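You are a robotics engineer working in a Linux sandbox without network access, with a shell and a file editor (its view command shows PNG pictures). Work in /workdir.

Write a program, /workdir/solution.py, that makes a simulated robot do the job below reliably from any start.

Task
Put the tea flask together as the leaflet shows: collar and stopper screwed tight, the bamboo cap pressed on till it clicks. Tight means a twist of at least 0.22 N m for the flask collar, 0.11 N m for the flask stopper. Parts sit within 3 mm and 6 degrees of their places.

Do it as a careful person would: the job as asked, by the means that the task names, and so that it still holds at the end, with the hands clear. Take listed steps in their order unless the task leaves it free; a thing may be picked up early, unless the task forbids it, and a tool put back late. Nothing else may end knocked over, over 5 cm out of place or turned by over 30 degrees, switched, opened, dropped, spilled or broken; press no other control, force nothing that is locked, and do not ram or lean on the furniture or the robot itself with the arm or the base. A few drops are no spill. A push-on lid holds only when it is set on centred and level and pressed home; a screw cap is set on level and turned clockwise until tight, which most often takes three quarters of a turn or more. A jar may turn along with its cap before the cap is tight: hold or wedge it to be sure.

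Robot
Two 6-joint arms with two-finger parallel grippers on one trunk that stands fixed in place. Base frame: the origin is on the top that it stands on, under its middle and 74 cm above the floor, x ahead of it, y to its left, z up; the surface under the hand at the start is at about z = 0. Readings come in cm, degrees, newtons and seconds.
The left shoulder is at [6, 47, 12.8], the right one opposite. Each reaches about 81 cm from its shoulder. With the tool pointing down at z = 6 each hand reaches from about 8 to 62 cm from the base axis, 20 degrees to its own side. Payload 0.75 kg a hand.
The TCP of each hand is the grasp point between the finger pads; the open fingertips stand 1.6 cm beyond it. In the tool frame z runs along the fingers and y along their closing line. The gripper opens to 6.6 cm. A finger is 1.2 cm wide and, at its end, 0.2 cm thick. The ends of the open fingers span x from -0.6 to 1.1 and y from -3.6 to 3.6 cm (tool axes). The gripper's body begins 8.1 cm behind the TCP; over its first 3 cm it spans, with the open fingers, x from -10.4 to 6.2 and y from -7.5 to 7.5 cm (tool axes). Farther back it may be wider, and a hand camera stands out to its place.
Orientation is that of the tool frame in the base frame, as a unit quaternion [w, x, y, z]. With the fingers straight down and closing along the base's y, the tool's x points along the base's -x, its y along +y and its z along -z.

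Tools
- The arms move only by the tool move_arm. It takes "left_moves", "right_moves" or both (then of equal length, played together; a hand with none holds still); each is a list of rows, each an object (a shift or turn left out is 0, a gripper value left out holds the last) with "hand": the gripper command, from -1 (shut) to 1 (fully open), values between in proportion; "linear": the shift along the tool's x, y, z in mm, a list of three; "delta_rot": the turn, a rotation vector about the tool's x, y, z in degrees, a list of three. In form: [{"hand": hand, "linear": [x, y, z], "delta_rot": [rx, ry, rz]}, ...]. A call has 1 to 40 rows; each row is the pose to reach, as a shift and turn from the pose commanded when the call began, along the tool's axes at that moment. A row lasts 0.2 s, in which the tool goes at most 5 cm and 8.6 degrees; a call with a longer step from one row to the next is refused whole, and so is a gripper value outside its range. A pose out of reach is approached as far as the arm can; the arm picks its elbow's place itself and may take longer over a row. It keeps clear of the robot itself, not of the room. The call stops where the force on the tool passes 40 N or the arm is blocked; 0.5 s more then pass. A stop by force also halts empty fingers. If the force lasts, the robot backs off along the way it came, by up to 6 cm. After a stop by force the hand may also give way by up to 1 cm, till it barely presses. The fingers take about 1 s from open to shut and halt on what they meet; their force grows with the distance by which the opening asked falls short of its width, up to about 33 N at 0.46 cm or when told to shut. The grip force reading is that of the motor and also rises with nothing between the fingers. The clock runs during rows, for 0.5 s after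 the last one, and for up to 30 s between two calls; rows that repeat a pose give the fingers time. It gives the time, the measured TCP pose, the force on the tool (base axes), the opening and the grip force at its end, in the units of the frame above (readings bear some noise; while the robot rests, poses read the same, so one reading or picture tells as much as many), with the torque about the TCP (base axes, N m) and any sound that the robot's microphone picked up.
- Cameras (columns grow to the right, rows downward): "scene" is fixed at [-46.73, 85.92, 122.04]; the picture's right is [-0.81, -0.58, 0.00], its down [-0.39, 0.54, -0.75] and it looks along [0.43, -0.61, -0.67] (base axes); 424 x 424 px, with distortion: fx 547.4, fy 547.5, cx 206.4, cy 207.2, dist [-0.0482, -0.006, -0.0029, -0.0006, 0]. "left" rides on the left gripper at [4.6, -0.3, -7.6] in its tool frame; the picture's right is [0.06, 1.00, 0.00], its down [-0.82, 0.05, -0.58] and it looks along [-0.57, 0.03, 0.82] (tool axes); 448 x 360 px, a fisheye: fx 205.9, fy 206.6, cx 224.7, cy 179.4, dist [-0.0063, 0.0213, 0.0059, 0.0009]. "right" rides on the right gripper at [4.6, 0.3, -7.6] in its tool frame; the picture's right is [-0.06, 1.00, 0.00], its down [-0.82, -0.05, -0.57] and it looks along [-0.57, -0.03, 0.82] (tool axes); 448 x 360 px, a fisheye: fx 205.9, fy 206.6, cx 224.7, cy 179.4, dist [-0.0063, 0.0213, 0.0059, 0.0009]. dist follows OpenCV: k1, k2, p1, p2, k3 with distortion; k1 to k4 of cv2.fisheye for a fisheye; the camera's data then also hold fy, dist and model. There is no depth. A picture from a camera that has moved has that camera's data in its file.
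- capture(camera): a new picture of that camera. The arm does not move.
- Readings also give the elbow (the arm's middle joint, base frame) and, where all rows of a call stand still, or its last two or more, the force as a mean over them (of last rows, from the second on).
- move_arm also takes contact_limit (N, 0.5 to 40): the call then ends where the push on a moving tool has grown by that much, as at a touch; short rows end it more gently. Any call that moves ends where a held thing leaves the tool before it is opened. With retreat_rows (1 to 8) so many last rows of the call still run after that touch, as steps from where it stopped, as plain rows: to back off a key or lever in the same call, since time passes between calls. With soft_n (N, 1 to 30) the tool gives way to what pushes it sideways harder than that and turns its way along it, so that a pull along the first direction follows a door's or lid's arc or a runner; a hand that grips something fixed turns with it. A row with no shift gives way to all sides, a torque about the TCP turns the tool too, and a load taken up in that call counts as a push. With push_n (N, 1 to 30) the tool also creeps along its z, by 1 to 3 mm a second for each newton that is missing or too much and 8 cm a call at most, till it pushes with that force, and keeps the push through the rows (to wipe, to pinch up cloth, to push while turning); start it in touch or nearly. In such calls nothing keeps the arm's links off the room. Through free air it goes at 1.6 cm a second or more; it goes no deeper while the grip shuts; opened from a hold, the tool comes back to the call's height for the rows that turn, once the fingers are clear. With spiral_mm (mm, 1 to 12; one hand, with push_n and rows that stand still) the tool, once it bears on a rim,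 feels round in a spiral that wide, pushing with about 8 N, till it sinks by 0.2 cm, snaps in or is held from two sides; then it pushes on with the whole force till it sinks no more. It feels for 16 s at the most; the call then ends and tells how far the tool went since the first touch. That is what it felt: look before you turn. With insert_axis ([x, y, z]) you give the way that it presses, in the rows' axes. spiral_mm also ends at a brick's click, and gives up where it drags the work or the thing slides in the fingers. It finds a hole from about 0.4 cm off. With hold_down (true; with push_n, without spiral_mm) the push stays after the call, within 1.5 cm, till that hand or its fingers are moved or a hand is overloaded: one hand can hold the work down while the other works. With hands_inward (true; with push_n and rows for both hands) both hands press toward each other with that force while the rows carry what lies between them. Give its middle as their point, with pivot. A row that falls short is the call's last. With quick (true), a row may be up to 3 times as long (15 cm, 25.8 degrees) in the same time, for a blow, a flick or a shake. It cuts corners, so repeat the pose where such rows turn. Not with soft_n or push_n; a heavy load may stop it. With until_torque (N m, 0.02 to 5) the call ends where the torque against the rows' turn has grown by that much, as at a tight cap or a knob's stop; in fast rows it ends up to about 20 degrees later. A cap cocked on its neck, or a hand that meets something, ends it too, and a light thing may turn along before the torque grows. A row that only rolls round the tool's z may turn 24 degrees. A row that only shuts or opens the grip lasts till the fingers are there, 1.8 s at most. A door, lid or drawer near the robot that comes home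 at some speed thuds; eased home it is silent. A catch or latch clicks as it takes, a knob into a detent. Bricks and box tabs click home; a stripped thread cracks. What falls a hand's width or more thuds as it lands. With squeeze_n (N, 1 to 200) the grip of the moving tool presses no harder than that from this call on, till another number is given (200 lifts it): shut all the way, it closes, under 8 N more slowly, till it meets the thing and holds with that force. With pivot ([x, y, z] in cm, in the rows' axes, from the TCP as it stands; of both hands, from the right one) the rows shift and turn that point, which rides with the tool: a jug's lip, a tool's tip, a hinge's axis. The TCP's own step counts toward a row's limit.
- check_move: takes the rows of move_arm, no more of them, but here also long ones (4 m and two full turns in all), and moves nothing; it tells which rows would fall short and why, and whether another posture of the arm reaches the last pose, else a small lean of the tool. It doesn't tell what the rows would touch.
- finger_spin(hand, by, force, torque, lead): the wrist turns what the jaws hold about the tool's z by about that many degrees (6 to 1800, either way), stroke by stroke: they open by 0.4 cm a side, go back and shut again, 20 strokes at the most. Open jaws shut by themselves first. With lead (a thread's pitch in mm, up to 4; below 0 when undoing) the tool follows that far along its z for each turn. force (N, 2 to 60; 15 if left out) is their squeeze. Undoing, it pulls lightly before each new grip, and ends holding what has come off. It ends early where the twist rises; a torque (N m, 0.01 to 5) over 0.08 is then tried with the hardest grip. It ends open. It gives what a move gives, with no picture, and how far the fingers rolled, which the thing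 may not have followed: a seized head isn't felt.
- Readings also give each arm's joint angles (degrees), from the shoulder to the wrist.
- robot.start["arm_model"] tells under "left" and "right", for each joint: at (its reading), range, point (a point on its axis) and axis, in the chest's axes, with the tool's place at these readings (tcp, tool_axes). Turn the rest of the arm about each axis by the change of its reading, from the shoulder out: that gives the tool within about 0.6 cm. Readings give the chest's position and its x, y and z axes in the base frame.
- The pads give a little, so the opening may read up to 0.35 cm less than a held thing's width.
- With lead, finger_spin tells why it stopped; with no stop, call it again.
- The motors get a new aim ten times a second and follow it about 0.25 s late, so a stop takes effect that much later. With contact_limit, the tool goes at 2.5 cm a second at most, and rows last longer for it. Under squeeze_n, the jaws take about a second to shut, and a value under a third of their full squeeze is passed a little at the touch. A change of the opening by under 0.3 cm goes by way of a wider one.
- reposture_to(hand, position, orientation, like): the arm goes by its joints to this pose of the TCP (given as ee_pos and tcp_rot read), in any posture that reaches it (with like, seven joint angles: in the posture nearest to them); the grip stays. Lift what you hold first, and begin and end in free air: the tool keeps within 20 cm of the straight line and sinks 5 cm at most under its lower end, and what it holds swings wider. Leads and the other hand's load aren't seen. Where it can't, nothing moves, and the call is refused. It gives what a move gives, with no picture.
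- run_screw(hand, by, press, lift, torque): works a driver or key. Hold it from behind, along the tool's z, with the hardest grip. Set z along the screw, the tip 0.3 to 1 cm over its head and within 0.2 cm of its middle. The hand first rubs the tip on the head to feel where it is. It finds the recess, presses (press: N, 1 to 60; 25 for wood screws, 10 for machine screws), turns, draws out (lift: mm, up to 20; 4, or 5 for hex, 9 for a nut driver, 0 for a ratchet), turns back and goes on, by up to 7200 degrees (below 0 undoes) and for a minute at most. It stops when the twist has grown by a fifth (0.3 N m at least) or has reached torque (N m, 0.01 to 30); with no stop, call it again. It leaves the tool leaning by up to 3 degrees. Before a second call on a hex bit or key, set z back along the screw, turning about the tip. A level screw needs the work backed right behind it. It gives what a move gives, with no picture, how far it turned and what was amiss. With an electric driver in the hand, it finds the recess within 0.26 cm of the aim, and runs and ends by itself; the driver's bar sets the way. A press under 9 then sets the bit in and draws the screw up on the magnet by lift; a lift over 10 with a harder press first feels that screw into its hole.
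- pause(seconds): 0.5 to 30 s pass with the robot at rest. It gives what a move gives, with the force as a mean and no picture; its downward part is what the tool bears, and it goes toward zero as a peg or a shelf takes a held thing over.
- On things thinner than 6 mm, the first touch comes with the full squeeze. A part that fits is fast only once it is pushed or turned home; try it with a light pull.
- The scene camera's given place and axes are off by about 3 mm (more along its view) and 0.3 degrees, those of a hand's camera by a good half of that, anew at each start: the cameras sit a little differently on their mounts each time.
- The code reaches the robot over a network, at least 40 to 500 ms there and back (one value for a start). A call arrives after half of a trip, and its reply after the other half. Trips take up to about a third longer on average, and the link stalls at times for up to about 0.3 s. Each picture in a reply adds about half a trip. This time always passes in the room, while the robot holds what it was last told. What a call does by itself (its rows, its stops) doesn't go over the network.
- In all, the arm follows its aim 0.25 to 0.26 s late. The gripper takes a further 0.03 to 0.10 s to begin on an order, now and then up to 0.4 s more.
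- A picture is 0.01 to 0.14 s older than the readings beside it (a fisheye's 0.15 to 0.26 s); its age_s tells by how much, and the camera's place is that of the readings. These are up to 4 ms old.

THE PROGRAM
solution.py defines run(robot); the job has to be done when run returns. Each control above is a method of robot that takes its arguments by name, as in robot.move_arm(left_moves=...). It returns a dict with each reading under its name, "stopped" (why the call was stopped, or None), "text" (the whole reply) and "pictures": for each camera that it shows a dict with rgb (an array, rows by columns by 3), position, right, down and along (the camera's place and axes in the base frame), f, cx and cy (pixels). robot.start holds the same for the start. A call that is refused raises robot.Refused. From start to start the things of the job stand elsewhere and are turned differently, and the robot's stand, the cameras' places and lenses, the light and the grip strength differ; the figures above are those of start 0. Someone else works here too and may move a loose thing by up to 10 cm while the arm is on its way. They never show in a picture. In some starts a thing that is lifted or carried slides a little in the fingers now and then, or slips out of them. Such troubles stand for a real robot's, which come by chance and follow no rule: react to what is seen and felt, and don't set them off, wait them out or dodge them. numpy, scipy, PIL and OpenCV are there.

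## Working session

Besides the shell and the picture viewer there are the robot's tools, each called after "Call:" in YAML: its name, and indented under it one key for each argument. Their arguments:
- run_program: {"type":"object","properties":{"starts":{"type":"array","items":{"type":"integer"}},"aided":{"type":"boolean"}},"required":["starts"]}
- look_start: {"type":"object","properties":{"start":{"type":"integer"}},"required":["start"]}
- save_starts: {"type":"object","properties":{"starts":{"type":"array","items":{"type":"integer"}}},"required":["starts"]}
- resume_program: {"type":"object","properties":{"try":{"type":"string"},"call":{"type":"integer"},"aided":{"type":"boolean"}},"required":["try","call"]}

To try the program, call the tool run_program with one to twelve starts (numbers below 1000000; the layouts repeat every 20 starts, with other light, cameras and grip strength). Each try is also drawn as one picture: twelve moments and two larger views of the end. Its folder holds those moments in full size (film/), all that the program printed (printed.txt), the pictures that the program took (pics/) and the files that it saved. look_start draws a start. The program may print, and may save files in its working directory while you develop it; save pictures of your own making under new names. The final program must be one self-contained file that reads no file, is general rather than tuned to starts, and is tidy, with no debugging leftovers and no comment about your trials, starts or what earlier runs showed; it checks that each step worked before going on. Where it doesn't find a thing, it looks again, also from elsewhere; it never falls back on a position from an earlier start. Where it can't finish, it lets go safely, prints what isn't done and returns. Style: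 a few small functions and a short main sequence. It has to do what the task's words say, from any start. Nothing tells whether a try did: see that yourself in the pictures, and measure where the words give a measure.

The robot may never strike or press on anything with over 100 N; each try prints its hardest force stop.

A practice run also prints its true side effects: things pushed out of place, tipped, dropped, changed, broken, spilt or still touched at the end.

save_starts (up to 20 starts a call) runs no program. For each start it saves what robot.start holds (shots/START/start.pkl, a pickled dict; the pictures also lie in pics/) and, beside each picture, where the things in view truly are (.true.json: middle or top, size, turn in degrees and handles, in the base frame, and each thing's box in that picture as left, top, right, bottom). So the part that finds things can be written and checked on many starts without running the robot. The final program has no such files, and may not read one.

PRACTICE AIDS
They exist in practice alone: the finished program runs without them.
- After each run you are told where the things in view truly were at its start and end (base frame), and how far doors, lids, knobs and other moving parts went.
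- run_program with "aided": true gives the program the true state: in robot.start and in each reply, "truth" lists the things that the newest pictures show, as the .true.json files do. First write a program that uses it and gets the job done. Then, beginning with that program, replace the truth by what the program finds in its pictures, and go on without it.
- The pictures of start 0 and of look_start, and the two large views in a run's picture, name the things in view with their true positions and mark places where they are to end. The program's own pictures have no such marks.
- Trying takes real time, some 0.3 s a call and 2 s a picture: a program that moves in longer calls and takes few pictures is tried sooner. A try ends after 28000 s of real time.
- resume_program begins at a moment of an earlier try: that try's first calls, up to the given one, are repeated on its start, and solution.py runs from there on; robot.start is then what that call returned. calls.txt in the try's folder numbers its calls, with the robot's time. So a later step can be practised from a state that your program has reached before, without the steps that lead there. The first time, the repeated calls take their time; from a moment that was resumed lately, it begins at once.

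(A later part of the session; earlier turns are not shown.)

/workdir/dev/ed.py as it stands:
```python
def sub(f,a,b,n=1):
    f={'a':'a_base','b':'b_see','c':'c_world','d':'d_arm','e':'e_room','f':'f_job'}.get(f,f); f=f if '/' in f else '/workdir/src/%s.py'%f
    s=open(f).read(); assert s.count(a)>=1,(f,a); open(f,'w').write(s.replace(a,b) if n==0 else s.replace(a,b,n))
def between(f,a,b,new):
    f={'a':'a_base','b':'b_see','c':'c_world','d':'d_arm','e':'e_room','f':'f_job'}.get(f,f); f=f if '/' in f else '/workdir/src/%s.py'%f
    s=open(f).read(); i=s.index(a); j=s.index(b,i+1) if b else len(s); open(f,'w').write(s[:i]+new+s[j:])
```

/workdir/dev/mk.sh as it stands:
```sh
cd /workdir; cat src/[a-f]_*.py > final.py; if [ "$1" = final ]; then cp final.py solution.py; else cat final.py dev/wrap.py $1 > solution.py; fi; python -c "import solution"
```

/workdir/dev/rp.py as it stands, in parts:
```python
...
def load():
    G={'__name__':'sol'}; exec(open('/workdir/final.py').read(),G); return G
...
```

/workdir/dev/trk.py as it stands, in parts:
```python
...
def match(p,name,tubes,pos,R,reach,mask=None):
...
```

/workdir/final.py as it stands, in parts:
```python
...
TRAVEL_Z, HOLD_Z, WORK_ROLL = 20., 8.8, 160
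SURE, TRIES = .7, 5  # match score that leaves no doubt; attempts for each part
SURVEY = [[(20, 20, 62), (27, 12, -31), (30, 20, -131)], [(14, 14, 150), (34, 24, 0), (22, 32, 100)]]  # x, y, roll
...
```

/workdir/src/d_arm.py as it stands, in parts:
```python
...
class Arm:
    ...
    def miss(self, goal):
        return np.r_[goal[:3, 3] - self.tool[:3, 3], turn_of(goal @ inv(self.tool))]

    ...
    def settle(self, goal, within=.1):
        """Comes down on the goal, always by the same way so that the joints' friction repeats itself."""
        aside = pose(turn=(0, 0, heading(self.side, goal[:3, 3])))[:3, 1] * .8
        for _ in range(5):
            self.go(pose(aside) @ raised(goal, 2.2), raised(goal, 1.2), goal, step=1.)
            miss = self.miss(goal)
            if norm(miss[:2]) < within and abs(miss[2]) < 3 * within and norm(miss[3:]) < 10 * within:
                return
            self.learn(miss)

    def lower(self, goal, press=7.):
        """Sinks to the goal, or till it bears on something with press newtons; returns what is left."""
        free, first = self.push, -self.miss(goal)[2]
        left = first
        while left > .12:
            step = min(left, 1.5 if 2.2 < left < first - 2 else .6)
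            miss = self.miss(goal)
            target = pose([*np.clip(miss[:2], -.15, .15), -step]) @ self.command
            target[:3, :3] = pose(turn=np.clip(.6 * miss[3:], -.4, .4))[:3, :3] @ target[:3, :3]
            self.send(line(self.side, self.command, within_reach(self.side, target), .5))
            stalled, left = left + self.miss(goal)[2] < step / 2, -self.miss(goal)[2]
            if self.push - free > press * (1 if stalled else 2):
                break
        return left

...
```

```bash
cd /workdir; cat runs/019_start42/trace.txt | cut -c1-220 | head -120
```

```text
2 LET_GO [] 2 calls t=2
34   see l [112, 63, 66, 64, 46] fla[23.2  7.6] col[38.4 23.1] sto[ 24.3 -18.6] cap[26.5 -5. ] sle[ 5.9 13.4]
34   see l [143, 88, 59, 66, 66, 76] fla[22.7  7.9] bas[35.1 -4.3] col[38.4 23. ] sto[ 23.  -18.1] cap[25.6 -4.7] sle[ 5.6 14.2]
34   see l [111, 96, 43, 67, 65, 77] fla[22.5  7.8] bas[34.4 -4.7] col[38.6 22.4] sto[ 21.9 -18.1] cap[25.  -4.8] sle[ 5.5 14.7]
34   see r [144, 56, 66] fla[23.4  8.3] sto[ 23.4 -17.5] cap[26.2 -4.3]
34   see r [143, 96, 67, 58, 65] fla[23.6  8.5] bas[35.9 -3.6] col[39.4 23.6] sto[ 23.8 -17.2] cap[26.5 -4. ]
34   see r [95, 96, 43, 61, 58] fla[23.2  8.6] bas[35.3 -3.7] col[39.1 23.4] sto[ 23.  -17.1] cap[25.9 -4. ]
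34   see l [136, 77] fla[23.3  8.5] sle[ 6.2 15.2]
34   see l [131, 61, 68] fla[23.3  8.4] col[39.2 23.3] sle[ 6.3 15. ]
34   see l [60] col[39.2 23.2]
34   see r [96, 62, 66] bas[35.4 -3.8] sto[ 23.  -17.2] cap[25.9 -4.1]
34   see r [35, 61, 65, 47] fla[23.2  8.5] sto[ 23.  -17.2] cap[25.9 -4.1] sle[ 6.2 15.1]
34   see r [38] sto[ 23.  -17.1]
34 SURVEY ['sleeve'] 32 calls t=67
34 station sleeve [18.  3.] 2.0
36   see l [141, 58] fla[23.3  8.5] sle[ 6.2 15.2]
38       learn [-0.34  0.33  0.13 -0.51 -0.19 -0.12]
39       learn [ 0.29 -0.32  0.39 -0.36 -0.15 -0.22]
40   settle l 3 [23.28  8.49 14.42] miss [ 0.02 -0.1  -0.11  0.2   0.29  0.36] lag [-0.05  0.01  0.51]
41   see l [141] fla[23.4  8.4]
42   settle l 1 [23.36  8.4  14.42] miss [ 0.   -0.07 -0.32  0.46  0.28  0.42] lag [-0.05  0.01  0.51]
43   see l [143] fla[23.4  8.4]
50   lower l 7 [23.36  8.4  10.  ] miss [-0.01 -0.02 -0.03 -0.04  0.12 -0.15] F [1.3, -0.8, 4.4]
51   grip l 5.07 [23.37  8.39  9.99]
51 PICK ['flask'] 17 calls t=107
51   route [[23.4, 8.4, 12.0], [20.7, 5.7, 12.0], [18.0, 3.0, 12.0]]
54       learn [-0.38  0.17 -1.31  1.57  0.6  -0.36]
55       learn [-0.24  0.15 -0.75  1.25  0.25  0.29]
56       learn [ 0.09  0.15 -0.76  0.69  0.17  0.54]
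57 !! {'stopped': 'stopped in row 7 (left hand): the force on the tool passed its limit at 42 N (the readings are from after the stop); the commanded pose is now the measured one'}
57 TROUBLE in settle the flask left the fingers
61 LET_GO [] 4 calls t=126
75   see l [144, 62, 66, 65, 37] fla[17.8  5.2] col[39.1 23.2] sto[ 23.1 -17.3] cap[25.9 -4.1] sle[ 6.3 15. ]
75   see l [64, 96, 61, 64, 66, 77] fla[17.8  5.2] bas[35.4 -3.8] col[39.2 23.2] sto[ 23.1 -17.2] cap[25.9 -4.1] sle[ 6.3 15. ]
75   see l [96, 47, 66, 66, 77] bas[35.4 -3.9] col[39.2 23.2] sto[ 23.  -17.3] cap[25.9 -4.1] sle[ 6.3 15. ]
75   see r [141, 56, 45] fla[17.8  5.3] sto[ 23.  -17.2] cap[25.9 -4. ]
75   see r [109, 88, 66, 57, 65] fla[17.8  5.3] bas[35.4 -3.8] col[39.2 23.2] sto[ 23.  -17.1] cap[25.9 -4. ]
75   see r [96, 32, 60, 65] bas[35.3 -3.8] col[39.2 23.2] sto[ 22.9 -17.1] cap[25.8 -4.1]
75 SURVEY ['sleeve'] 14 calls t=148
75 station sleeve [18.  3.] 2.0
77   see l [139, 66, 33, 40] fla[17.7  5.2] bas[35.3 -3.8] cap[25.8 -4. ] sle[ 6.2 15.1]
79       learn [-0.44  0.62 -0.58  0.73  0.02 -0.44]
80       learn [ 0.34 -0.44  0.34 -0.41 -0.13  0.19]
81       learn [-0.15 -0.15 -0.31  0.49 -0.08  0.28]
82       learn [ 0.07  0.12 -0.1   0.07 -0.14 -0.21]
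83   settle l 5 [17.75  5.15 14.42] miss [ 0.09 -0.07  0.26 -0.44  0.21 -0.32] lag [-0.18  0.15 -0.65]
84   see l [143, 38] fla[17.8  5.1] cap[25.8 -4.1]
91   lower l 7 [17.8   5.13 10.  ] miss [-0.01  0.04 -0.03  0.25  0.04  0.03] F [0.8, -3.7, 4.4]
92   grip l 5.1 [17.81  5.12  9.92]
92 PICK ['flask'] 17 calls t=186
92   route [[17.8, 5.1, 11.9], [17.9, 4.1, 11.9], [18.0, 3.0, 11.9]]
95   settle l 1 [18.    2.98 11.43] miss [ 0.02 -0.05  0.09 -0.49  0.46  0.05] lag [-0.18  0.15 -0.65]
98   lower l 3 [18.    2.98  7.93] miss [-0.13  0.12 -1.99  0.25  0.05  0.05] F [1.2, -2.9, 14.6]
99 SET_DOWN [] 7 calls t=194
103   see l [100, 68, 45, 41, 48] fla[17.9  2.9] col[39.2 23.1] sto[ 22.9 -17.2] cap[25.9 -4.1] sle[ 6.3 15.1]
105       learn [-0.02  1.01  0.03  0.2   0.65 -0.01]
106       learn [ 0.1  -0.85  0.21 -0.13  0.05  0.23]
107       learn [-0.13 -0.02 -0.13  0.04 -0.18 -0.11]
108       learn [ 0.17 -0.04 -0.01 -0.1  -0.04 -0.12]
109   settle l 5 [ 6.29 15.06  7.96] miss [-0.06 -0.03 -0.   -0.1  -0.07 -0.13] lag [-0.05  0.25 -0.53]
110   see l [73] sle[ 6.3 15. ]
115   lower l 5 [ 6.32 14.97  4.8 ] miss [-0.03 -0.03 -0.07  0.24  0.04  0.01] F [0.0, -1.8, 5.5]
116   grip l 5.76 [ 6.32 15.07  4.8 ]
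116 PICK ['sleeve'] 15 calls t=222
116   route [[6.3, 15.1, 12.8], [8.8, 11.5, 12.8], [11.3, 8.0, 12.8]]
120   see l [143, 57] fla[17.9  2.9] sle t2.6 z13.61
121       learn [-0.5  -0.86 -0.44 -0.23 -0.58  0.1 ]
122       learn [ 0.23  0.64  0.31 -0.04  0.25 -0.01]
123       learn [ 0.3  -0.    0.95 -1.    0.1   0.06]
124       learn [-0.12 -0.07  0.14 -0.09 -0.2   0.16]
125   settle l 5 [17.99  2.91 17.7 ] miss [-0.05  0.06 -0.27  0.15  0.24 -0.32] lag [-0.14 -0.04  0.42]
126   see l [86, 54] fla[17.9  2.9] sle t0.4 z13.18
140   lower l 14 [18.    2.93  6.08] miss [ 0.02 -0.04  0.11 -0.05  0.12 -0.1 ] F [0.7, -2.3, 4.8]
141 SET_ON ['sleeve'] 25 calls t=257
144   see l [96, 71, 31] fla[17.9  2.9] sle t0.8 z1.10 cap[25.8 -4.1]
144 CHECK ['sleeve'] 3 calls t=261
146 MOUNT ['sleeve'] 71 calls t=265
146 station basket [17.86  2.88] 2.0
148   see r [96, 64, 65] bas[35.4 -3.7] sto[ 23.  -17.1] cap[25.9 -4. ]
150       learn [-0.05  0.25  0.34  0.85 -0.33  0.17]
151       learn [ 0.08 -0.04  0.5   0.19 -0.19 -0.04]
152       learn [-0.06 -0.1  -0.    0.16 -0.08 -0.05]
153       learn [ 0.12  0.02  0.41  0.34 -0.26 -0.04]
154   settle r 5 [35.39 -3.74  7.68] miss [ 0.04  0.03  0.08  0.16 -0.09 -0.04] lag [0.09 0.12 1.24]
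155   see r [96, 68, 40] bas[35.3 -3.7] sto[ 23. -17.] cap[25.9 -4. ]
161   lower r 6 [35.34 -3.69  5.2 ] miss [ 0.07  0.14  0.3   0.42 -0.28  0.05] F [-8.0, -12.5, -0.9]
162   grip r 3.86 [35.23 -3.7   4.85]
162 PICK ['basket'] 16 calls t=289
162   route [[35.2, -3.7, 12.8], [28.3, -4.2, 12.8], [21.3, -4.6, 12.8]]
166   see r [96, 73, 66, 45] fla[17.9  3. ] sle t0.3 z1.16 cap[25.9 -4. ] bas t0.6 z15.03
167       learn [ 0.25 -0.03  0.04  0.4   0.3  -0.03]
168       learn [-0.46 -0.28 -0.33 -0.38  0.52 -0.03]
169       learn [ 0.01  0.08  0.92  0.84 -0.23  0.23]
170   settle r 4 [17.83  2.89 17.62] miss [-0.04 -0.03  0.09 -0.03 -0.33  0.03] lag [-0.11 -0.1   1.86]
171   see r [43, 55, 48] fla[18.1  3.1] sle t0.1 z1.16 bas t0.9 z12.84
172   settle r 1 [18.    2.91 17.59] miss [-0.02 -0.01 -0.27 -0.3  -0.23 -0.2 ] lag [-0.11 -0.1   1.86]
173   see r [42, 55, 47] fla[18.1  3.1] sle t0.2 z1.17 bas t1.2 z13.18
191   lower r 18 [18.01  2.9  13.67] miss [ 0.03 -0.05 -0.18 -0.4  -0.   -0.05] F [0.3, 2.3, 13.7]
192 SET_ON ['basket'] 30 calls t=324
195   see r [96, 57, 25, 65] bas t0.7 z6.87 sle t0.2 z1.18 sto[ 23. -17.] cap[25.9 -4. ]
195 CHECK ['basket'] 3 calls t=327
197 MOUNT ['basket'] 51 calls t=331
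197 station collar [18.05  2.97] 2.0
199   see l [15, 47, 48] fla[18.1  3. ] sle t0.3 z1.21 col[39.2 23.2]
201       learn [-1.04  0.67 -0.72  1.09  0.04 -0.89]
202       learn [ 1.18 -0.43  0.05  0.33 -0.12  0.44]
203       learn [-0.01 -0.16 -0.09  0.07  0.4   0.08]
204       learn [-0.14  0.1   0.05 -0.18 -0.13  0.08]
205   settle l 5 [39.17 23.25  5.4 ] miss [ 0.09 -0.05  0.04  0.02  0.03  0.07] lag [-0.14  0.13 -0.28]
206   see l [] 
206 TROUBLE in pick the collar is not where it was
209 LET_GO [] 3 calls t=356
223   see l [96, 59, 61, 66, 65] bas t0.5 z6.89 sle t0.3 z1.20 col[33.3 20.1] sto[ 22.9 -17.1] cap[25.8 -4. ]
223   see l [27, 45, 57, 64, 66] bas t0.4 z6.88 sle t0.3 z1.20 col[33.4 20.2] sto[ 22.9 -17.1] cap[25.9 -4. ]
223   see l [48, 66, 66] col[33.4 20.1] sto[ 22.9 -17.2] cap[25.9 -4. ]
223   see r [10, 96, 54, 33, 56, 52] fla[18.   3.1] bas t0.4 z6.91 sle t0.3 z1.21 col[33.3 20.2] sto[ 22.9 -17. ] cap[25.8 -3.9]
223   see r [61, 38, 64, 57, 65] bas t0.4 z6.91 sle t0.3 z1.21 col[33.4 20.2] sto[ 22.9 -17. ] cap[25.9 -3.9]
223   see r [66, 61, 60] col[33.4 20.2] sto[ 22.9 -16.9] cap[25.8 -3.9]
223 SURVEY ['collar'] 14 calls t=382
223 station collar [17.97  3.09] 2.0
```

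```bash
cd /workdir; cat runs/019_start25/trace.txt | grep -v spin | cut -c1-200 | head -170; cat dev/dz.py
```

```text
2 LET_GO [] 2 calls t=3
34   see l [96, 61, 61, 65, 36] bas[17.  21.4] col[23.1 15.3] sto[32.4 17.7] cap[15.6  8.6] sle[ 5.1 11.7]
34   see l [104, 96, 56, 57, 63, 78] fla[ 12.6 -11.3] bas[16.1 22.4] col[22.  16.2] sto[31.2 18.5] cap[14.5  9.6] sle[ 4.  12.7]
34   see l [96, 60, 56, 37, 77] bas[16.3 22.3] col[22. 16.] sto[31.3 18.1] cap[14.4  9.5] sle[ 4.  12.9]
34   see r [143, 96, 64, 65, 38] fla[ 11.3 -11.2] bas[16.  22.4] col[21.7 16. ] cap[14.   9.6] sle[ 3.6 13.1]
34   see r [140, 96, 62, 64, 41] fla[ 11.8 -11. ] bas[16.2 22.6] col[21.9 16.3] sto[31.2 18.3] cap[14.3  9.8]
34   see r [141, 76, 58, 66] fla[ 11.7 -11. ] bas[16.2 22.6] col[21.9 16.3] sto[31.2 18.3]
34   see l [96, 60, 62, 48, 77] bas[16.2 22.5] col[21.8 16.2] sto[31.1 18.2] cap[14.2  9.7] sle[ 3.8 13.2]
34   see l [139, 96, 61, 56, 66, 52] fla[ 11.7 -11.2] bas[16.2 22.4] col[21.9 16.1] sto[31.2 18.1] cap[14.2  9.6] sle[ 3.8 13.1]
34   see l [88, 38, 62] bas[16.2 22.4] col[21.9 16. ] sto[31.2 18.1]
34   see r [133] fla[ 11.8 -11.1]
34   see r [110, 61] fla[ 11.7 -11.1] sle[ 3.9 13.2]
34   see r [] 
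34 SURVEY ['sleeve'] 32 calls t=71
34 station sleeve [18. -3.] 1.9
36   see r [142] fla[ 11.9 -11. ]
38       learn [-0.04  0.27  0.03  0.24 -0.05  0.31]
39       learn [ 0.1  -0.25  0.12  0.05  0.07 -0.36]
40   settle r 3 [ 11.87 -11.03  14.42] miss [ 0.04 -0.01  0.29  0.62 -0.02  0.16] lag [0.06 0.02 0.15]
41   see r [142] fla[ 12.  -11.1]
49   lower r 8 [ 11.96 -11.09  10.  ] miss [-0.03  0.03 -0.05  0.08  0.05  0.01] F [0.8, 2.6, 4.0]
50   grip r 5.05 [ 11.97 -11.1    9.99]
50 PICK ['flask'] 16 calls t=116
50   route [[12.0, -11.1, 12.0], [15.0, -7.0, 12.0], [18.0, -3.0, 12.0]]
53   settle r 1 [18.01 -2.99 11.49] miss [ 0.07  0.04  0.26  0.59 -0.1   0.07] lag [0.06 0.02 0.15]
56   lower r 3 [18.01 -2.99  7.99] miss [-0.06 -0.13 -2.13 -0.43  0.22 -0.08] F [0.8, 4.7, 14.7]
57 SET_DOWN [] 7 calls t=125
61   see l [61, 35, 65, 48] bas[16.2 22.5] col[21.9 16.1] cap[14.3  9.7] sle[ 3.9 13.1]
63       learn [-0.69  0.6   0.1  -0.2   0.28 -1.13]
64       learn [ 0.72 -0.67  0.02 -0.25 -0.23  1.09]
65   settle l 3 [ 3.87 13.09  7.96] miss [ 0.06  0.06 -0.15  0.35 -0.3   0.02] lag [ 0.03 -0.07  0.12]
66   see l [39, 37, 77] bas[16.2 22.4] cap[14.3  9.7] sle[ 3.9 13.1]
72   lower l 6 [ 3.88 13.11  4.8 ] miss [ 0.01  0.03 -0.01  0.09 -0.01 -0.13] F [0.2, -2.2, 4.0]
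73   grip l 5.8 [ 3.87 13.09  4.77]
73 PICK ['sleeve'] 14 calls t=152
73   route [[3.9, 13.1, 12.8], [7.8, 7.8, 12.8], [11.6, 2.5, 12.8]]
77   see l [130, 69, 42, 56] fla[17.7 -2.8] bas[16.3 22.4] cap[14.3  9.6] sle t2.3 z13.37
78       learn [-0.33 -0.02 -0.25  0.11 -0.56  0.48]
79       learn [ 0.33  0.09  0.79 -0.62  0.14 -0.37]
80       learn [-0.07 -0.    0.76 -0.57  0.27  0.21]
81   settle l 4 [17.62 -2.83 17.59] miss [ 0.02  0.07  0.1  -0.18 -0.13 -0.05] lag [-0.03  0.    1.42]
82   see l [87, 55] fla[17.7 -2.8] sle t0.5 z12.78
95   lower l 13 [17.63 -2.85  6.  ] miss [ 0.03 -0.02  0.17 -0.33  0.24 -0.11] F [1.3, -4.8, 3.5]
96 SET_ON ['sleeve'] 23 calls t=186
99   see l [96, 74, 96, 21, 65] fla[17.7 -2.8] sle t0.7 z1.09 bas[16.3 22.4] col[21.2 15.6] cap[14.3  9.6]
99 CHECK ['sleeve'] 3 calls t=190
101 MOUNT ['sleeve'] 67 calls t=195
101 station basket [17.74 -2.8 ] 1.9
103   see l [96, 59, 60] bas[16.3 22.3] col[21.9 16. ] sto[31.2 18.1]
105       learn [-1.19  0.34 -1.46  1.05  0.44 -2.17]
106       learn [ 1.18 -0.33  0.05  0.17 -0.46  1.53]
107       learn [ 0.13 -0.05 -0.11  0.38 -0.16  0.56]
108   settle l 4 [16.27 22.32  7.68] miss [-0.01 -0.02  0.1  -0.34  0.15 -0.19] lag [ 0.08 -0.03 -0.1 ]
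109   see l [96, 35, 41] bas[16.2 22.3] col[21.9 16.1] sto[31.2 18.1]
113   lower l 4 [16.24 22.34  5.2 ] miss [-0.02 -0.02 -0.04  0.14 -0.02 -0.09] F [1.2, -1.1, 4.5]
114   grip l 3.92 [16.26 22.38  5.19]
114 PICK ['basket'] 13 calls t=216
114   route [[16.3, 22.4, 13.1], [13.8, 12.4, 13.1], [11.3, 2.5, 13.1]]
118   see l [96, 74, 47] fla[17.7 -2.9] sle t1.0 z1.14 bas t2.6 z13.03
119       learn [-0.3  -0.1   0.   -0.56  0.04  0.3 ]
120       learn [ 0.16  0.19  0.78 -0.28  0.22 -0.36]
121       learn [ 0.04 -0.06  0.62 -0.75 -0.27 -0.23]
122   settle l 4 [17.65 -2.8  17.95] miss [ 0.01  0.09  0.04 -0.26  0.06 -0.03] lag [-0.01  0.    1.31]
123   see l [39, 55, 48] fla[17.7 -2.9] sle t0.6 z1.12 bas t0.2 z12.91
129   lower l 6 [17.68 -2.77 14.  ] miss [ 0.02 -0.04  0.09  0.38 -0.29 -0.15] F [3.9, -19.2, 2.3]
130 SET_ON ['basket'] 16 calls t=242
133   see l [96, 56, 31, 65] bas t0.3 z6.93 sle t0.8 z1.13 col[21.9 15.9] cap[14.3  9.6]
133 CHECK ['basket'] 3 calls t=245
135 MOUNT ['basket'] 34 calls t=250
135 station collar [17.72 -2.81] 1.9
137   see l [48, 62, 42] col[21.9 16. ] sto[31.2 18.1] cap[14.3  9.6]
139       learn [-1.5   0.28 -1.21  1.13  0.33 -1.5 ]
140       learn [ 1.42 -0.28  0.05  0.17 -0.22  1.37]
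141       learn [ 0.12 -0.03 -0.18  0.11 -0.08  0.08]
142   settle l 4 [21.9  16.02  5.4 ] miss [-0.02 -0.05  0.18 -0.02  0.12  0.14] lag [ 0.04 -0.02 -0.03]
143   see l [59] col[21.9 16. ]
148   lower l 5 [21.93 16.03  2.3 ] miss [ 0.03 -0.06 -0.01 -0.09  0.17  0.01] F [0.9, -3.1, 3.6]
149   grip l 5.32 [21.85 16.1   2.24]
149 PICK ['collar'] 14 calls t=273
149   route [[21.8, 16.1, 10.3], [23.5, 8.5, 10.3], [25.2, 0.8, 10.3]]
153   see l [11, 96, 54, 45, 40] fla[17.8 -2.9] bas t0.3 z7.00 sle t0.7 z1.15 sto[31.2 18.1] col t2.9 z12.65
156   settle r 1 [14.59 -9.18  8.8 ] miss [ 0.27  0.24  0.37  1.33  0.34 -0.31] lag [0. 0. 0.]
157   side ['sleeve'] 0.72 [ 1.2  -0.23  0.45]
158       learn [ 0.06  0.21  0.63  1.19 -0.17  0.03]
159       learn [-0.08  0.14 -0.2  -0.09  0.07  0.35]
160   settle r 3 [16.47 -8.07  9.25] miss [ 0.08 -0.    0.01 -0.01  0.06 -0.37] lag [-0.02  0.34  0.43]
161   side ['sleeve'] 0.91 [ 1.2  -0.15  0.45]
162       learn [ 0.29 -0.04  0.08 -0.   -0.   -0.  ]
163       learn [-0.01 -0.    0.1  -0.   -0.   -0.  ]
165   grip r 4.83 [19.05 -3.    8.9 ]
165 HOLD [] 12 calls t=302
166   see l [96, 32, 40] bas t0.3 z6.99 sle t0.6 z1.15 col t2.2 z13.36
167       learn [-0.31  0.14  0.91 -1.13  0.53  0.24]
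168       learn [ 0.32 -0.09  0.87 -0.77 -0.35 -0.26]
169   settle l 3 [18.05 -2.98 15.33] miss [-0.05 -0.02  0.12 -0.15 -0.31  0.44] lag [0.04 0.03 1.75]
170   see l [27, 40] sle t0.6 z1.16 col t0.3 z12.80
175   lower l 5 [18.06 -2.98 12.3 ] miss [ 0.03  0.08 -1.87  1.3   0.2   0.09] F [1.3, -8.3, 12.9]
176 SET_ON ['collar'] 27 calls t=317
178       learn [ 0.01 -0.04 -0.89  1.24 -0.23  0.15]
179       learn [-0.07 -0.04 -0.53  0.33  0.04 -0.18]
180   settle l 3 [18.14 -3.06 13.7 ] miss [-0.05  0.01  0.03  0.03  0.04  0.44] lag [-0.01 -0.05  0.32]
181   grip l 5.3 [18.13 -3.08 13.59]
202   settle l 1 [18.14 -3.06 13.45] miss [ 0.03 -0.05  0.38 -0.56  0.13  0.4 ] lag [-0.01 -0.05  0.32]
203   grip l 5.35 [18.18 -3.01 13.09]
224       learn [ 0.06 -0.06  0.48 -0.39  0.13  0.36]
225   settle l 2 [18.14 -3.06 13.21] miss [-0.11  0.08  0.06  0.01  0.21 -0.09] lag [ 0.05 -0.11  0.8 ]
226   grip l 5.37 [18.21 -3.09 13.08]
241 SCREW ['collar'] 65 calls t=392
246   see l [58, 54, 65] col t0.2 z10.71 sle t0.7 z1.17 cap[14.3  9.6]
246 CHECK ['collar'] 2 calls t=402
249 MOUNT ['collar'] 114 calls t=410
249 station stopper [18.27 -2.93] 1.9
251   see l [58, 66] sto[31.2 18.1] cap[14.3  9.6]
253       learn [-1.55  0.08 -0.68  0.21  0.13 -1.8 ]
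254       learn [1.39 0.   0.14 0.08 0.06 1.28]
255       learn [ 0.18  0.01 -0.23  0.54 -0.33  0.61]
256   settle l 4 [31.21 18.12  4.75] miss [ 0.01 -0.01  0.17 -0.6  -0.05 -0.24] lag [ 0.08 -0.02  0.03]
257   see l [62] sto[31.2 18.1]
260   lower l 3 [31.2  18.14  3.  ] miss [ 0.02 -0.15  0.   -0.2   0.29  0.03] F [2.2, -1.3, 5.0]
261   grip l 3.17 [31.18 18.24  2.95]
261 PICK ['stopper'] 12 calls t=430
261   route [[31.2, 18.2, 10.9], [28.4, 9.5, 10.9], [25.7, 0.8, 10.9]]
265   see l [60, 52, 32, 33] col t0.2 z10.71 sle t0.6 z1.17 cap[14.3  9.6] sto t3.2 z14.56
268   settle r 1 [14.96 -9.18  8.8 ] miss [ 0.31  0.25  0.37  0.88  0.35 -0.14] lag [0. 0. 0.]
269   side ['sleeve'] 0.74 [ 1.3  -0.3   0.45]
270       learn [ 0.06  0.23  0.7   1.26 -0.12 -0.2 ]
271       learn [-0.05  0.18 -0.19 -0.17 -0.08  0.37]
272   settle r 3 [16.95 -8.15  9.25] miss [ 0.04 -0.05 -0.04 -0.16  0.04  0.03] lag [0.01 0.41 0.51]
273   side ['sleeve'] 0.89 [ 1.2  -0.3   0.45]
274       learn [ 0.26 -0.13  0.05 -0.    0.   -0.  ]
275       learn [-0.05 -0.    0.03 -0.   -0.   -0.  ]
277   grip r 4.88 [19.42 -3.21  9.17]
277 HOLD [] 12 calls t=459
278   see l [57, 32, 31] col t0.6 z10.70 sle t0.5 z1.17 sto t2.4 z15.23
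279       learn [-0.52  0.19  1.07 -1.37  0.25  0.02]
280       learn [ 0.35 -0.07  0.9  -0.86 -0.13 -0.18]
281       learn [ 0.12  0.01 -0.15 -0.03  0.01  0.06]
282       learn [-0.11  0.05 -0.2   0.23  0.09 -0.09]
283   settle l 5 [18.4  -3.06 17.73] miss [-0.03 -0.03  0.19 -0.17  0.01 -0.05] lag [-0.08  0.15  1.65]
284   see l [30, 14, 33] col t0.7 z10.70 sle t0.5 z1.17 sto t0.6 z14.49
290   lower l 6 [18.39 -3.04 14.64] miss [-0.   -0.07 -1.44  1.43 -0.04 -0.12] F [1.0, -1.9, 13.6]
291 SET_ON ['stopper'] 30 calls t=480
293       learn [ 0.15 -0.06 -0.54  0.54  0.06  0.16]
294       learn [-0.12 -0.11 -0.39  0.55  0.05 -0.27]
295   settle l 3 [18.47 -3.04 16.1 ] miss [ 0.04  0.03 -0.31  0.3  -0.02 -0.  ] lag [-0.04 -0.01  0.72]
296   grip l 3.21 [18.43 -3.04 16.26]
317   settle l 1 [18.47 -3.04 15.86] miss [ 0.08  0.02  0.01  0.06 -0.11  0.28] lag [-0.04 -0.01  0.72]
318   grip l 3.19 [18.43 -3.04 15.7 ]
342 SCREW ['stopper'] 51 calls t=535
347   see l [45, 34, 53, 65] col t0.6 z10.71 sto t0.1 z12.69 sle t0.6 z1.18 cap[14.3  9.6]
347 CHECK ['stopper'] 2 calls t=548
350 MOUNT ['stopper'] 101 calls t=556
350 station cap [18.51 -3.07] 1.9
352   see l [69] cap[14.3  9.6]
354       learn [-1.22  0.7  -0.61  0.46  0.21 -1.43]
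355       learn [ 1.19 -0.67  0.11  0.2  -0.32  1.31]
356   settle l 3 [14.29  9.6   5.79] miss [ 0.05 -0.02 -0.17 -0.05 -0.24  0.33] lag [-0.07  0.01  0.22]
357   see l [66] cap[14.3  9.6]
363   lower l 6 [14.27  9.58  2.5 ] miss [-0.06  0.02  0.07 -0.04  0.16 -0.58] F [0.6, 0.1, 2.4]
364   grip l 5.43 [14.28  9.63  2.32]
364 PICK ['cap'] 14 calls t=578
364   route [[14.3, 9.6, 10.4], [13.1, 5.9, 10.4], [12.0, 2.1, 10.4]]
368   inhand ['cap'] 0.98 [ 0.06  0.05 -1.29]
368   see l [45, 33, 53, 47] col t0.5 z10.73 sto t0.1 z12.71 sle t0.6 z1.19 cap t2.3 z14.97
369       learn [-0.11 -0.11  0.3  -0.83 -0.2   1.07]
370       learn [ 0.11  0.22  0.85 -0.51 -0.09 -1.02]
371       learn [ 0.07  0.02  0.65 -0.63 -0.11  0.13]
372       learn [-0.12  0.09  0.03  0.03 -0.12  0.17]
373       learn [ 0.12  0.    0.04 -0.08  0.3  -0.18]
373   settle l 5 [18.42 -2.98 19.6 ] miss [ 0.12  0.    0.04 -0.08  0.3  -0.18] lag [-0.    0.24  2.08]
import sys; from cam import *
L=pickle.load(open(sys.argv[1]+'/log.pkl','rb'))[0]; k=sys.argv[2]
for i in range(int(sys.argv[3]),int(sys.argv[4])+1):
    e=L[i]; r=e['r']
    if e['name']=='move_arm' and k+'_moves' in e['k']: m=e['k'][k+'_moves']; print(i,len(m),np.round(m[-1]['linear'],1),r[k+'_ee_pos'],r[k+'_force'],r[k+'_wrist_torque'],r[k+'_joint angles'],r[k+'_gripper_width'])
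```

```bash
cd /workdir/dev; python dz.py ../runs/019_start42 left 50 62; python - <<'E'
import pickle
L=pickle.load(open('../runs/019_start42/log.pkl','rb'))[0]
for i in range(52,59):
    print(i,L[i]['r']['text'][:500].replace('\n',' | '))
    print([ (r['linear'],r['delta_rot']) for r in L[i]['k']['left_moves']])
E
```

```text
50 1 [0.6 1.  2.2] [22.94, 6.95, 9.68] [1.3, -0.8, 4.4] [0.27, 0.08, 0.02] [67.4, 16.1, 0.0, 94.1, -0.7, 66.0, 165.0] 6.61
51 1 [0. 0. 0.] [22.94, 6.93, 9.64] [-2.3, 6.8, 2.4] [-0.37, -0.13, 0.01] [67.4, 16.2, 0.0, 94.1, -0.7, 66.0, 164.9] 5.07
52 4 [ -0.5   0.5 -33.3] [22.58, 7.53, 11.17] [0.0, -1.1, -9.0] [-0.27, -0.06, 0.05] [67.6, 15.0, 0.0, 92.7, -0.8, 70.3, 164.9] 5.07
53 5 [50.8 56.4  2.6] [17.67, 1.7, 12.46] [-1.1, 2.4, 3.0] [0.3, 0.28, -0.02] [76.1, 21.0, 0.0, 81.2, -1.4, 74.5, 164.5] 4.38
54 6 [-1.7  6.1 14.2] [17.67, 1.37, 12.49] [2.7, -5.1, 18.4] [0.41, 0.14, 0.05] [75.9, 20.2, 0.0, 82.3, -0.7, 72.1, 164.8] 4.37
55 7 [-2.5  4.6 12.5] [17.52, 1.4, 11.92] [1.8, 2.6, 22.8] [0.23, 0.15, -0.03] [76.0, 20.6, 0.0, 82.8, -0.5, 71.6, 164.2] 4.11
56 7 [-2.3  2.7  7.4] [17.19, 1.41, 11.92] [1.8, -2.0, 33.3] [0.75, 0.23, -0.1] [76.4, 20.8, 0.0, 82.5, -0.5, 72.4, 164.3] 4.06
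57 7 [-1.9 -0.7  7.6] [17.07, 1.43, 11.94] [-1.7, 5.2, -1.8] [-0.29, -0.02, 0.03] [76.7, 20.7, 0.0, 82.6, -0.8, 72.3, 164.5] 3.25
58 1 [ 0. -0. -0.] [17.05, 1.42, 11.95] [-1.6, 6.0, -1.3] [-0.15, -0.14, 0.01] [76.6, 20.7, 0.0, 82.6, -0.5, 72.3, 164.4] 6.59
59 7 [  1.1  -0.4 -87. ] [16.89, 1.91, 19.67] [-0.7, -1.6, -6.0] [-0.22, -0.1, 0.04] [76.7, 18.9, 0.0, 70.5, -0.5, 87.6, 164.3] 6.59
60 10 [-241.7   61.3  -93.6] [11.47, 26.82, 28.1] [1.3, -6.4, 4.4] [-0.26, 0.01, -0.02] [75.4, -30.3, 0.0, 108.2, -0.6, 97.5, 170.7] 6.59
62 13 [ 87.1 -82.3 -26.6] [20.28, 19.53, 31.3] [-3.5, 7.4, -9.3] [-0.19, -0.08, 0.05] [62.1, -10.1, 0.0, 84.9, 0.8, 101.1, 65.2] 6.59
52 time_s: 108.7 | left_ee_pos: [22.58, 7.53, 11.17] | left_tcp_rot: [0.001, 0.749, -0.662, 0.019] | left_force: [0.0, -1.1, -9.0] | left_wrist_torque: [-0.27, -0.06, 0.05] | left_gripper_width: 5.07 | left_grasp_force: 24.0 | left_joint angles: [67.6, 15.0, 0.0, 92.7, -0.8, 70.3, 164.9] | left_elbow: [11.13, 34.58, 40.3] | right_ee_pos: [13.88, -28.19, 29.77] | right_tcp_rot: [-0.001, 0.276, 0.961, -0.007] | right_force: [0.6, -0.2, 0.7] | right_wrist_torque: [-0.01, -0.01, -0.01] | right_gripper_width: 6.61 | right_grasp_fo
[([-0.177, 0.153, -11.094], [0.072, 0.214, 0.061]), ([-0.354, 0.307, -22.189], [0.143, 0.427, 0.121]), ([-0.531, 0.46, -33.283], [0.214, 0.641, 0.182]), ([-0.531, 0.46, -33.283], [0.214, 0.641, 0.182])]
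53 time_s: 110.8 | left_ee_pos: [17.67, 1.7, 12.46] | left_tcp_rot: [-0.004, -0.695, 0.718, -0.031] | left_force: [-1.1, 2.4, 3.0] | left_wrist_torque: [0.3, 0.28, -0.02] | left_gripper_width: 4.38 | left_grasp_force: 23.6 | left_joint angles: [76.1, 21.0, 0.0, 81.2, -1.4, 74.5, 164.5] | left_elbow: [9.86, 31.03, 38.66] | right_ee_pos: [13.88, -28.19, 29.77] | right_tcp_rot: [-0.001, 0.276, 0.961, -0.007] | right_force: [0.9, 1.0, -0.5] | right_wrist_torque: [-0.03, 0.02, -0.03] | right_gripper_width: 6.61 | right_grasp_force
[([12.916, 13.86, 1.155], [0.012, -0.004, 2.353]), ([25.832, 27.72, 2.31], [0.024, -0.007, 4.706]), ([38.341, 42.06, 2.465], [0.024, -0.007, 6.899]), ([50.85, 56.4, 2.621], [0.024, -0.008, 9.092]), ([50.85, 56.4, 2.621], [0.024, -0.008, 9.092])]
54 time_s: 112.5 | left_ee_pos: [17.67, 1.37, 12.49] | left_tcp_rot: [-0.018, -0.698, 0.714, -0.043] | left_force: [2.7, -5.1, 18.4] | left_wrist_torque: [0.41, 0.14, 0.05] | left_gripper_width: 4.37 | left_grasp_force: 23.1 | left_joint angles: [75.9, 20.2, 0.0, 82.3, -0.7, 72.1, 164.8] | left_elbow: [9.97, 31.56, 38.84] | right_ee_pos: [13.88, -28.19, 29.77] | right_tcp_rot: [-0.001, 0.276, 0.961, -0.007] | right_force: [0.5, 1.3, -1.3] | right_wrist_torque: [-0.02, 0.01, 0.02] | right_gripper_width: 6.61 | right_grasp_forc
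[([-4.303, -1.773, -7.693], [-0.554, 0.354, -0.027]), ([-2.956, 2.055, -2.74], [-0.554, 0.354, -0.027]), ([-1.609, 5.883, 2.213], [-0.554, 0.354, -0.027]), ([-1.663, 5.977, 8.212], [-0.554, 0.354, -0.027]), ([-1.716, 6.071, 14.211], [-0.554, 0.354, -0.027]), ([-1.716, 6.071, 14.211], [-0.554, 0.354, -0.027])]
55 time_s: 115.0 | left_ee_pos: [17.52, 1.4, 11.92] | left_tcp_rot: [-0.018, -0.694, 0.718, -0.039] | left_force: [1.8, 2.6, 22.8] | left_wrist_torque: [0.23, 0.15, -0.03] | left_gripper_width: 4.11 | left_grasp_force: 23.0 | left_joint angles: [76.0, 20.6, 0.0, 82.8, -0.5, 71.6, 164.2] | left_elbow: [9.7, 31.04, 38.77] | right_ee_pos: [13.88, -28.19, 29.77] | right_tcp_rot: [-0.001, 0.276, 0.961, -0.007] | right_force: [0.2, -0.4, 0.3] | right_wrist_torque: [-0.01, 0.0, 0.03] | right_gripper_width: 6.61 | right_grasp_force: 
[([-2.466, -1.562, -4.719], [-0.418, -0.774, 0.157]), ([-4.933, -3.124, -9.438], [-0.833, -1.549, 0.314]), ([-3.616, 0.669, -4.45], [-0.833, -1.549, 0.314]), ([-2.299, 4.462, 0.537], [-0.833, -1.549, 0.314]), ([-2.39, 4.515, 6.537], [-0.833, -1.549, 0.314]), ([-2.481, 4.567, 12.536], [-0.833, -1.549, 0.314]), ([-2.481, 4.567, 12.536], [-0.833, -1.549, 0.314])]
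56 time_s: 117.0 | left_ee_pos: [17.19, 1.41, 11.92] | left_tcp_rot: [-0.015, -0.693, 0.72, -0.035] | left_force: [1.8, -2.0, 33.3] | left_wrist_torque: [0.75, 0.23, -0.1] | left_gripper_width: 4.06 | left_grasp_force: 23.1 | left_joint angles: [76.4, 20.8, 0.0, 82.5, -0.5, 72.4, 164.3] | left_elbow: [9.68, 31.17, 38.57] | right_ee_pos: [13.88, -28.19, 29.77] | right_tcp_rot: [-0.001, 0.276, 0.961, -0.007] | right_force: [0.0, 0.4, 0.4] | right_wrist_torque: [-0.01, -0.01, -0.01] | right_gripper_width: 6.61 | right_grasp_forc
[([-2.675, -2.308, -7.32], [-0.129, -0.637, -0.142]), ([-5.35, -4.616, -14.641], [-0.259, -1.273, -0.283]), ([-3.879, -0.905, -9.634], [-0.259, -1.273, -0.283]), ([-2.408, 2.806, -4.628], [-0.259, -1.273, -0.283]), ([-2.339, 2.769, 1.372], [-0.259, -1.273, -0.283]), ([-2.271, 2.732, 7.371], [-0.259, -1.273, -0.283]), ([-2.271, 2.732, 7.371], [-0.259, -1.273, -0.283])]
57 time_s: 119.0 | left_ee_pos: [17.07, 1.43, 11.94] | left_tcp_rot: [-0.014, -0.692, 0.721, -0.036] | left_force: [-1.7, 5.2, -1.8] | left_wrist_torque: [-0.29, -0.02, 0.03] | left_gripper_width: 3.25 | left_grasp_force: 6.2 | left_joint angles: [76.7, 20.7, 0.0, 82.6, -0.8, 72.3, 164.5] | left_elbow: [9.61, 31.33, 38.99] | right_ee_pos: [13.88, -28.19, 29.77] | right_tcp_rot: [-0.001, 0.276, 0.961, -0.007] | right_force: [0.8, 0.6, -0.4] | right_wrist_torque: [-0.02, -0.01, 0.01] | right_gripper_width: 6.61 | right_grasp_fo
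[([-2.733, -3.977, -7.183], [-0.067, -0.35, -0.267]), ([-5.467, -7.954, -14.366], [-0.136, -0.699, -0.533]), ([-3.903, -4.261, -9.374], [-0.136, -0.699, -0.533]), ([-2.34, -0.568, -4.383], [-0.136, -0.699, -0.533]), ([-2.139, -0.635, 1.614], [-0.136, -0.699, -0.533]), ([-1.938, -0.702, 7.61], [-0.136, -0.699, -0.533]), ([-1.938, -0.702, 7.61], [-0.136, -0.699, -0.533])]
58 time_s: 120.3 | left_ee_pos: [17.05, 1.42, 11.95] | left_tcp_rot: [-0.016, -0.692, 0.721, -0.036] | left_force: [-1.6, 6.0, -1.3] | left_mean force: [-1.27, 5.35, -1.45] | left_wrist_torque: [-0.15, -0.14, 0.01] | left_gripper_width: 6.59 | left_grasp_force: 0.2 | left_joint angles: [76.6, 20.7, 0.0, 82.6, -0.5, 72.3, 164.4] | left_elbow: [9.57, 31.22, 38.83] | right_ee_pos: [13.87, -28.19, 29.77] | right_tcp_rot: [-0.001, 0.276, 0.961, -0.007] | right_force: [0.0, -0.7, -0.7] | right_mean force: [0.1, 0.38, 0.0] | right_w
[([0.0, -0.0, -0.0], [0.0, -0.0, 0.0])]
```

```bash
cd /workdir/dev; python - <<'E'
import pickle,glob,re,numpy as np
# distribution of push at the end of settle iterations (free air) 
P=[]
for d in sorted(glob.glob('../runs/019_*')+glob.glob('../runs/018_*')):
    L=pickle.load(open(d+'/log.pkl','rb'))[0]
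    for l in open(d+'/trace.txt'):
        m=re.match(r'(\d+)\s+settle (\w) (\d+)',l)
        if m:
            i,s,n=int(m[1]),{'l':'left','r':'right'}[m[2]],int(m[3])
            for j in range(i-n+1,i+1):
                P.append((L[j]['r'][s+'_force'][2],d[-10:],j,s))
v=np.array([p[0] for p in P]); print(len(v),np.percentile(v,[0,1,10,50,90,99,99.8,100])); print(sorted(P)[-15:])
E
```

```text
1409 [-4.2     1.2     2.78    4.2     6.      7.7    10.7552 17.    ]
[(7.7, '19_start42', 356, 'left'), (7.8, '18_start12', 254, 'left'), (7.8, '18_start18', 338, 'right'), (7.9, '18_start11', 104, 'right'), (7.9, '18_start23', 163, 'left'), (8.7, '18_start16', 271, 'right'), (9.6, '19_start29', 103, 'right'), (10.0, '19_start33', 286, 'right'), (10.0, '19_start38', 104, 'left'), (10.3, '18_start19', 426, 'left'), (10.4, '19_start25', 167, 'left'), (10.7, '18_start13', 548, 'right'), (11.0, '18_start18', 154, 'right'), (11.8, '18_start19', 424, 'left'), (17.0, '18_start19', 425, 'left')]
```

```bash
cd /workdir; awk '$1>=418 && $1<=436' runs/018_start19/trace.txt | cut -c1-200; echo; awk '$1>=150 && $1<=160' runs/018_start18/trace.txt | cut -c1-200; echo;  awk '$1>=99 && $1<=108' runs/019_start38/trace.txt | cut -c1-200; grep -h inhand runs/01[89]*/trace.txt
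```

```text
419   settle l 5 [26.43  0.34 15.14] miss [0.08 0.06 0.04 0.15 0.03 0.14] lag [-0.11  0.05  1.94]
420 TROUBLE in set_on the flask is not where it was
421   route [[26.3, 0.4, 16.4], [21.2, 3.2, 16.4], [16.0, 6.0, 16.4]]
427   settle l 5 [16.01  6.08  3.66] miss [ 0.11 -0.17  0.51 -1.19 -0.42 -0.08] lag [-0.13  0.04 -0.25]
429   lower l 2 [16.01  6.08  0.16] miss [-0.09 -0.04 -2.29] F [-3.3, 13.8, 13.0]
430 SET_DOWN [] 9 calls t=900
436 LET_GO [] 16 calls t=917

152   grip l 4.97 [28.89  0.39  8.5 ]
152 HOLD [] 11 calls t=250
153   see r [43, 96, 34] sle[-0.03 -0.09  0.17]t0.9/0 z1.17 bas[ 0.06 -0.12  0.12]t0.1/0 z6.92 col[-0.02 -0.13 -0.16]t1.1/1 z14.29
157   settle r 4 [29.14  0.3  15.26] miss [-0.   -0.03 -0.17 -0.08  0.02 -0.01] lag [ 0.02 -0.05  2.05]
158 TROUBLE in set_on the flask is not where it was
159   route [[29.2, 0.2, 16.6], [29.6, -5.9, 16.6], [30.0, -12.0, 16.6]]

102   see l [103, 72, 39, 66, 43] fla[28.5  0.1] sle t1.1 z1.14 col[20.9 -3.4] cap[21.2 29.5] bas t2.8 z13.21
103       learn [-0.3  -0.55  0.28 -0.35 -0.04  0.75]
104       learn [ 0.09  0.78  0.76 -0.67 -0.09 -0.63]
105       learn [ 0.22 -0.1   0.81 -1.02 -0.41 -0.14]
106   settle l 4 [28.46  0.2  17.97] miss [-0.02  0.05  0.03  0.01  0.12 -0.1 ] lag [0.   0.03 1.97]
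107   see l [38, 56, 42] fla[28.5  0.1] sle t0.8 z1.13 bas t0.2 z12.92
535   inhand ['stopper'] 0.94 [-0.23 -0.17 -0.76]
128   inhand ['basket'] 0.46 [0.1  0.12 0.12]
134   inhand ['basket'] 0.56 [0.03 0.03 0.06]
253   inhand ['stopper'] 0.97 [-0.05  0.29 -0.46]
103   inhand ['basket'] 0.56 [0.11 0.13 0.24]
161   inhand ['basket'] 0.55 [0.09 0.09 0.18]
167   inhand ['basket'] 0.59 [0.09 0.08 0.18]
368   inhand ['cap'] 0.98 [ 0.06  0.05 -1.29]
261   inhand ['stopper'] 0.97 [-0.02  0.28 -0.47]
273   inhand ['stopper'] 0.93 [-0.19 -0.24 -0.44]
303   inhand ['stopper'] 0.97 [-0.1  -0.2  -0.42]
301   inhand ['stopper'] 0.94 [-0.3  -0.22 -0.57]
165   inhand ['collar'] 0.98 [ 0.03 -0.01 -0.55]
288   inhand ['stopper'] 0.96 [-0.11 -0.23 -0.41]
353   inhand ['stopper'] 0.97 [-0.26 -0.35 -0.6 ]
```

```bash
cd /workdir/dev; python - <<'E'
from ed import *
sub('d','''        """Comes down on the goal, always by the same way so that the joints' friction repeats itself."""''','''        """Comes down on the goal, always by the same way so that the joints' friction repeats itself.
        It gives up where the hand bears on something, as when its load has slid down."""''')
sub('d','''            if norm(miss[:2]) < within and abs(miss[2]) < 3 * within and norm(miss[3:]) < 10 * within:
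                return''','''            if self.push > BEARING or max(norm(miss[:2]), abs(miss[2]) / 3, norm(miss[3:]) / 10) < within:
                return''')
sub('d','free, first = self.push, -self.miss(goal)[2]','free, first = min(self.push, BEARING / 2), -self.miss(goal)[2]')
sub('a','''SURE, TRIES''','''BEARING = 14.  # N; more than the joints' friction shows in free air
SURE, TRIES''')
E
sh mk.sh
```

```text
(no output)
```

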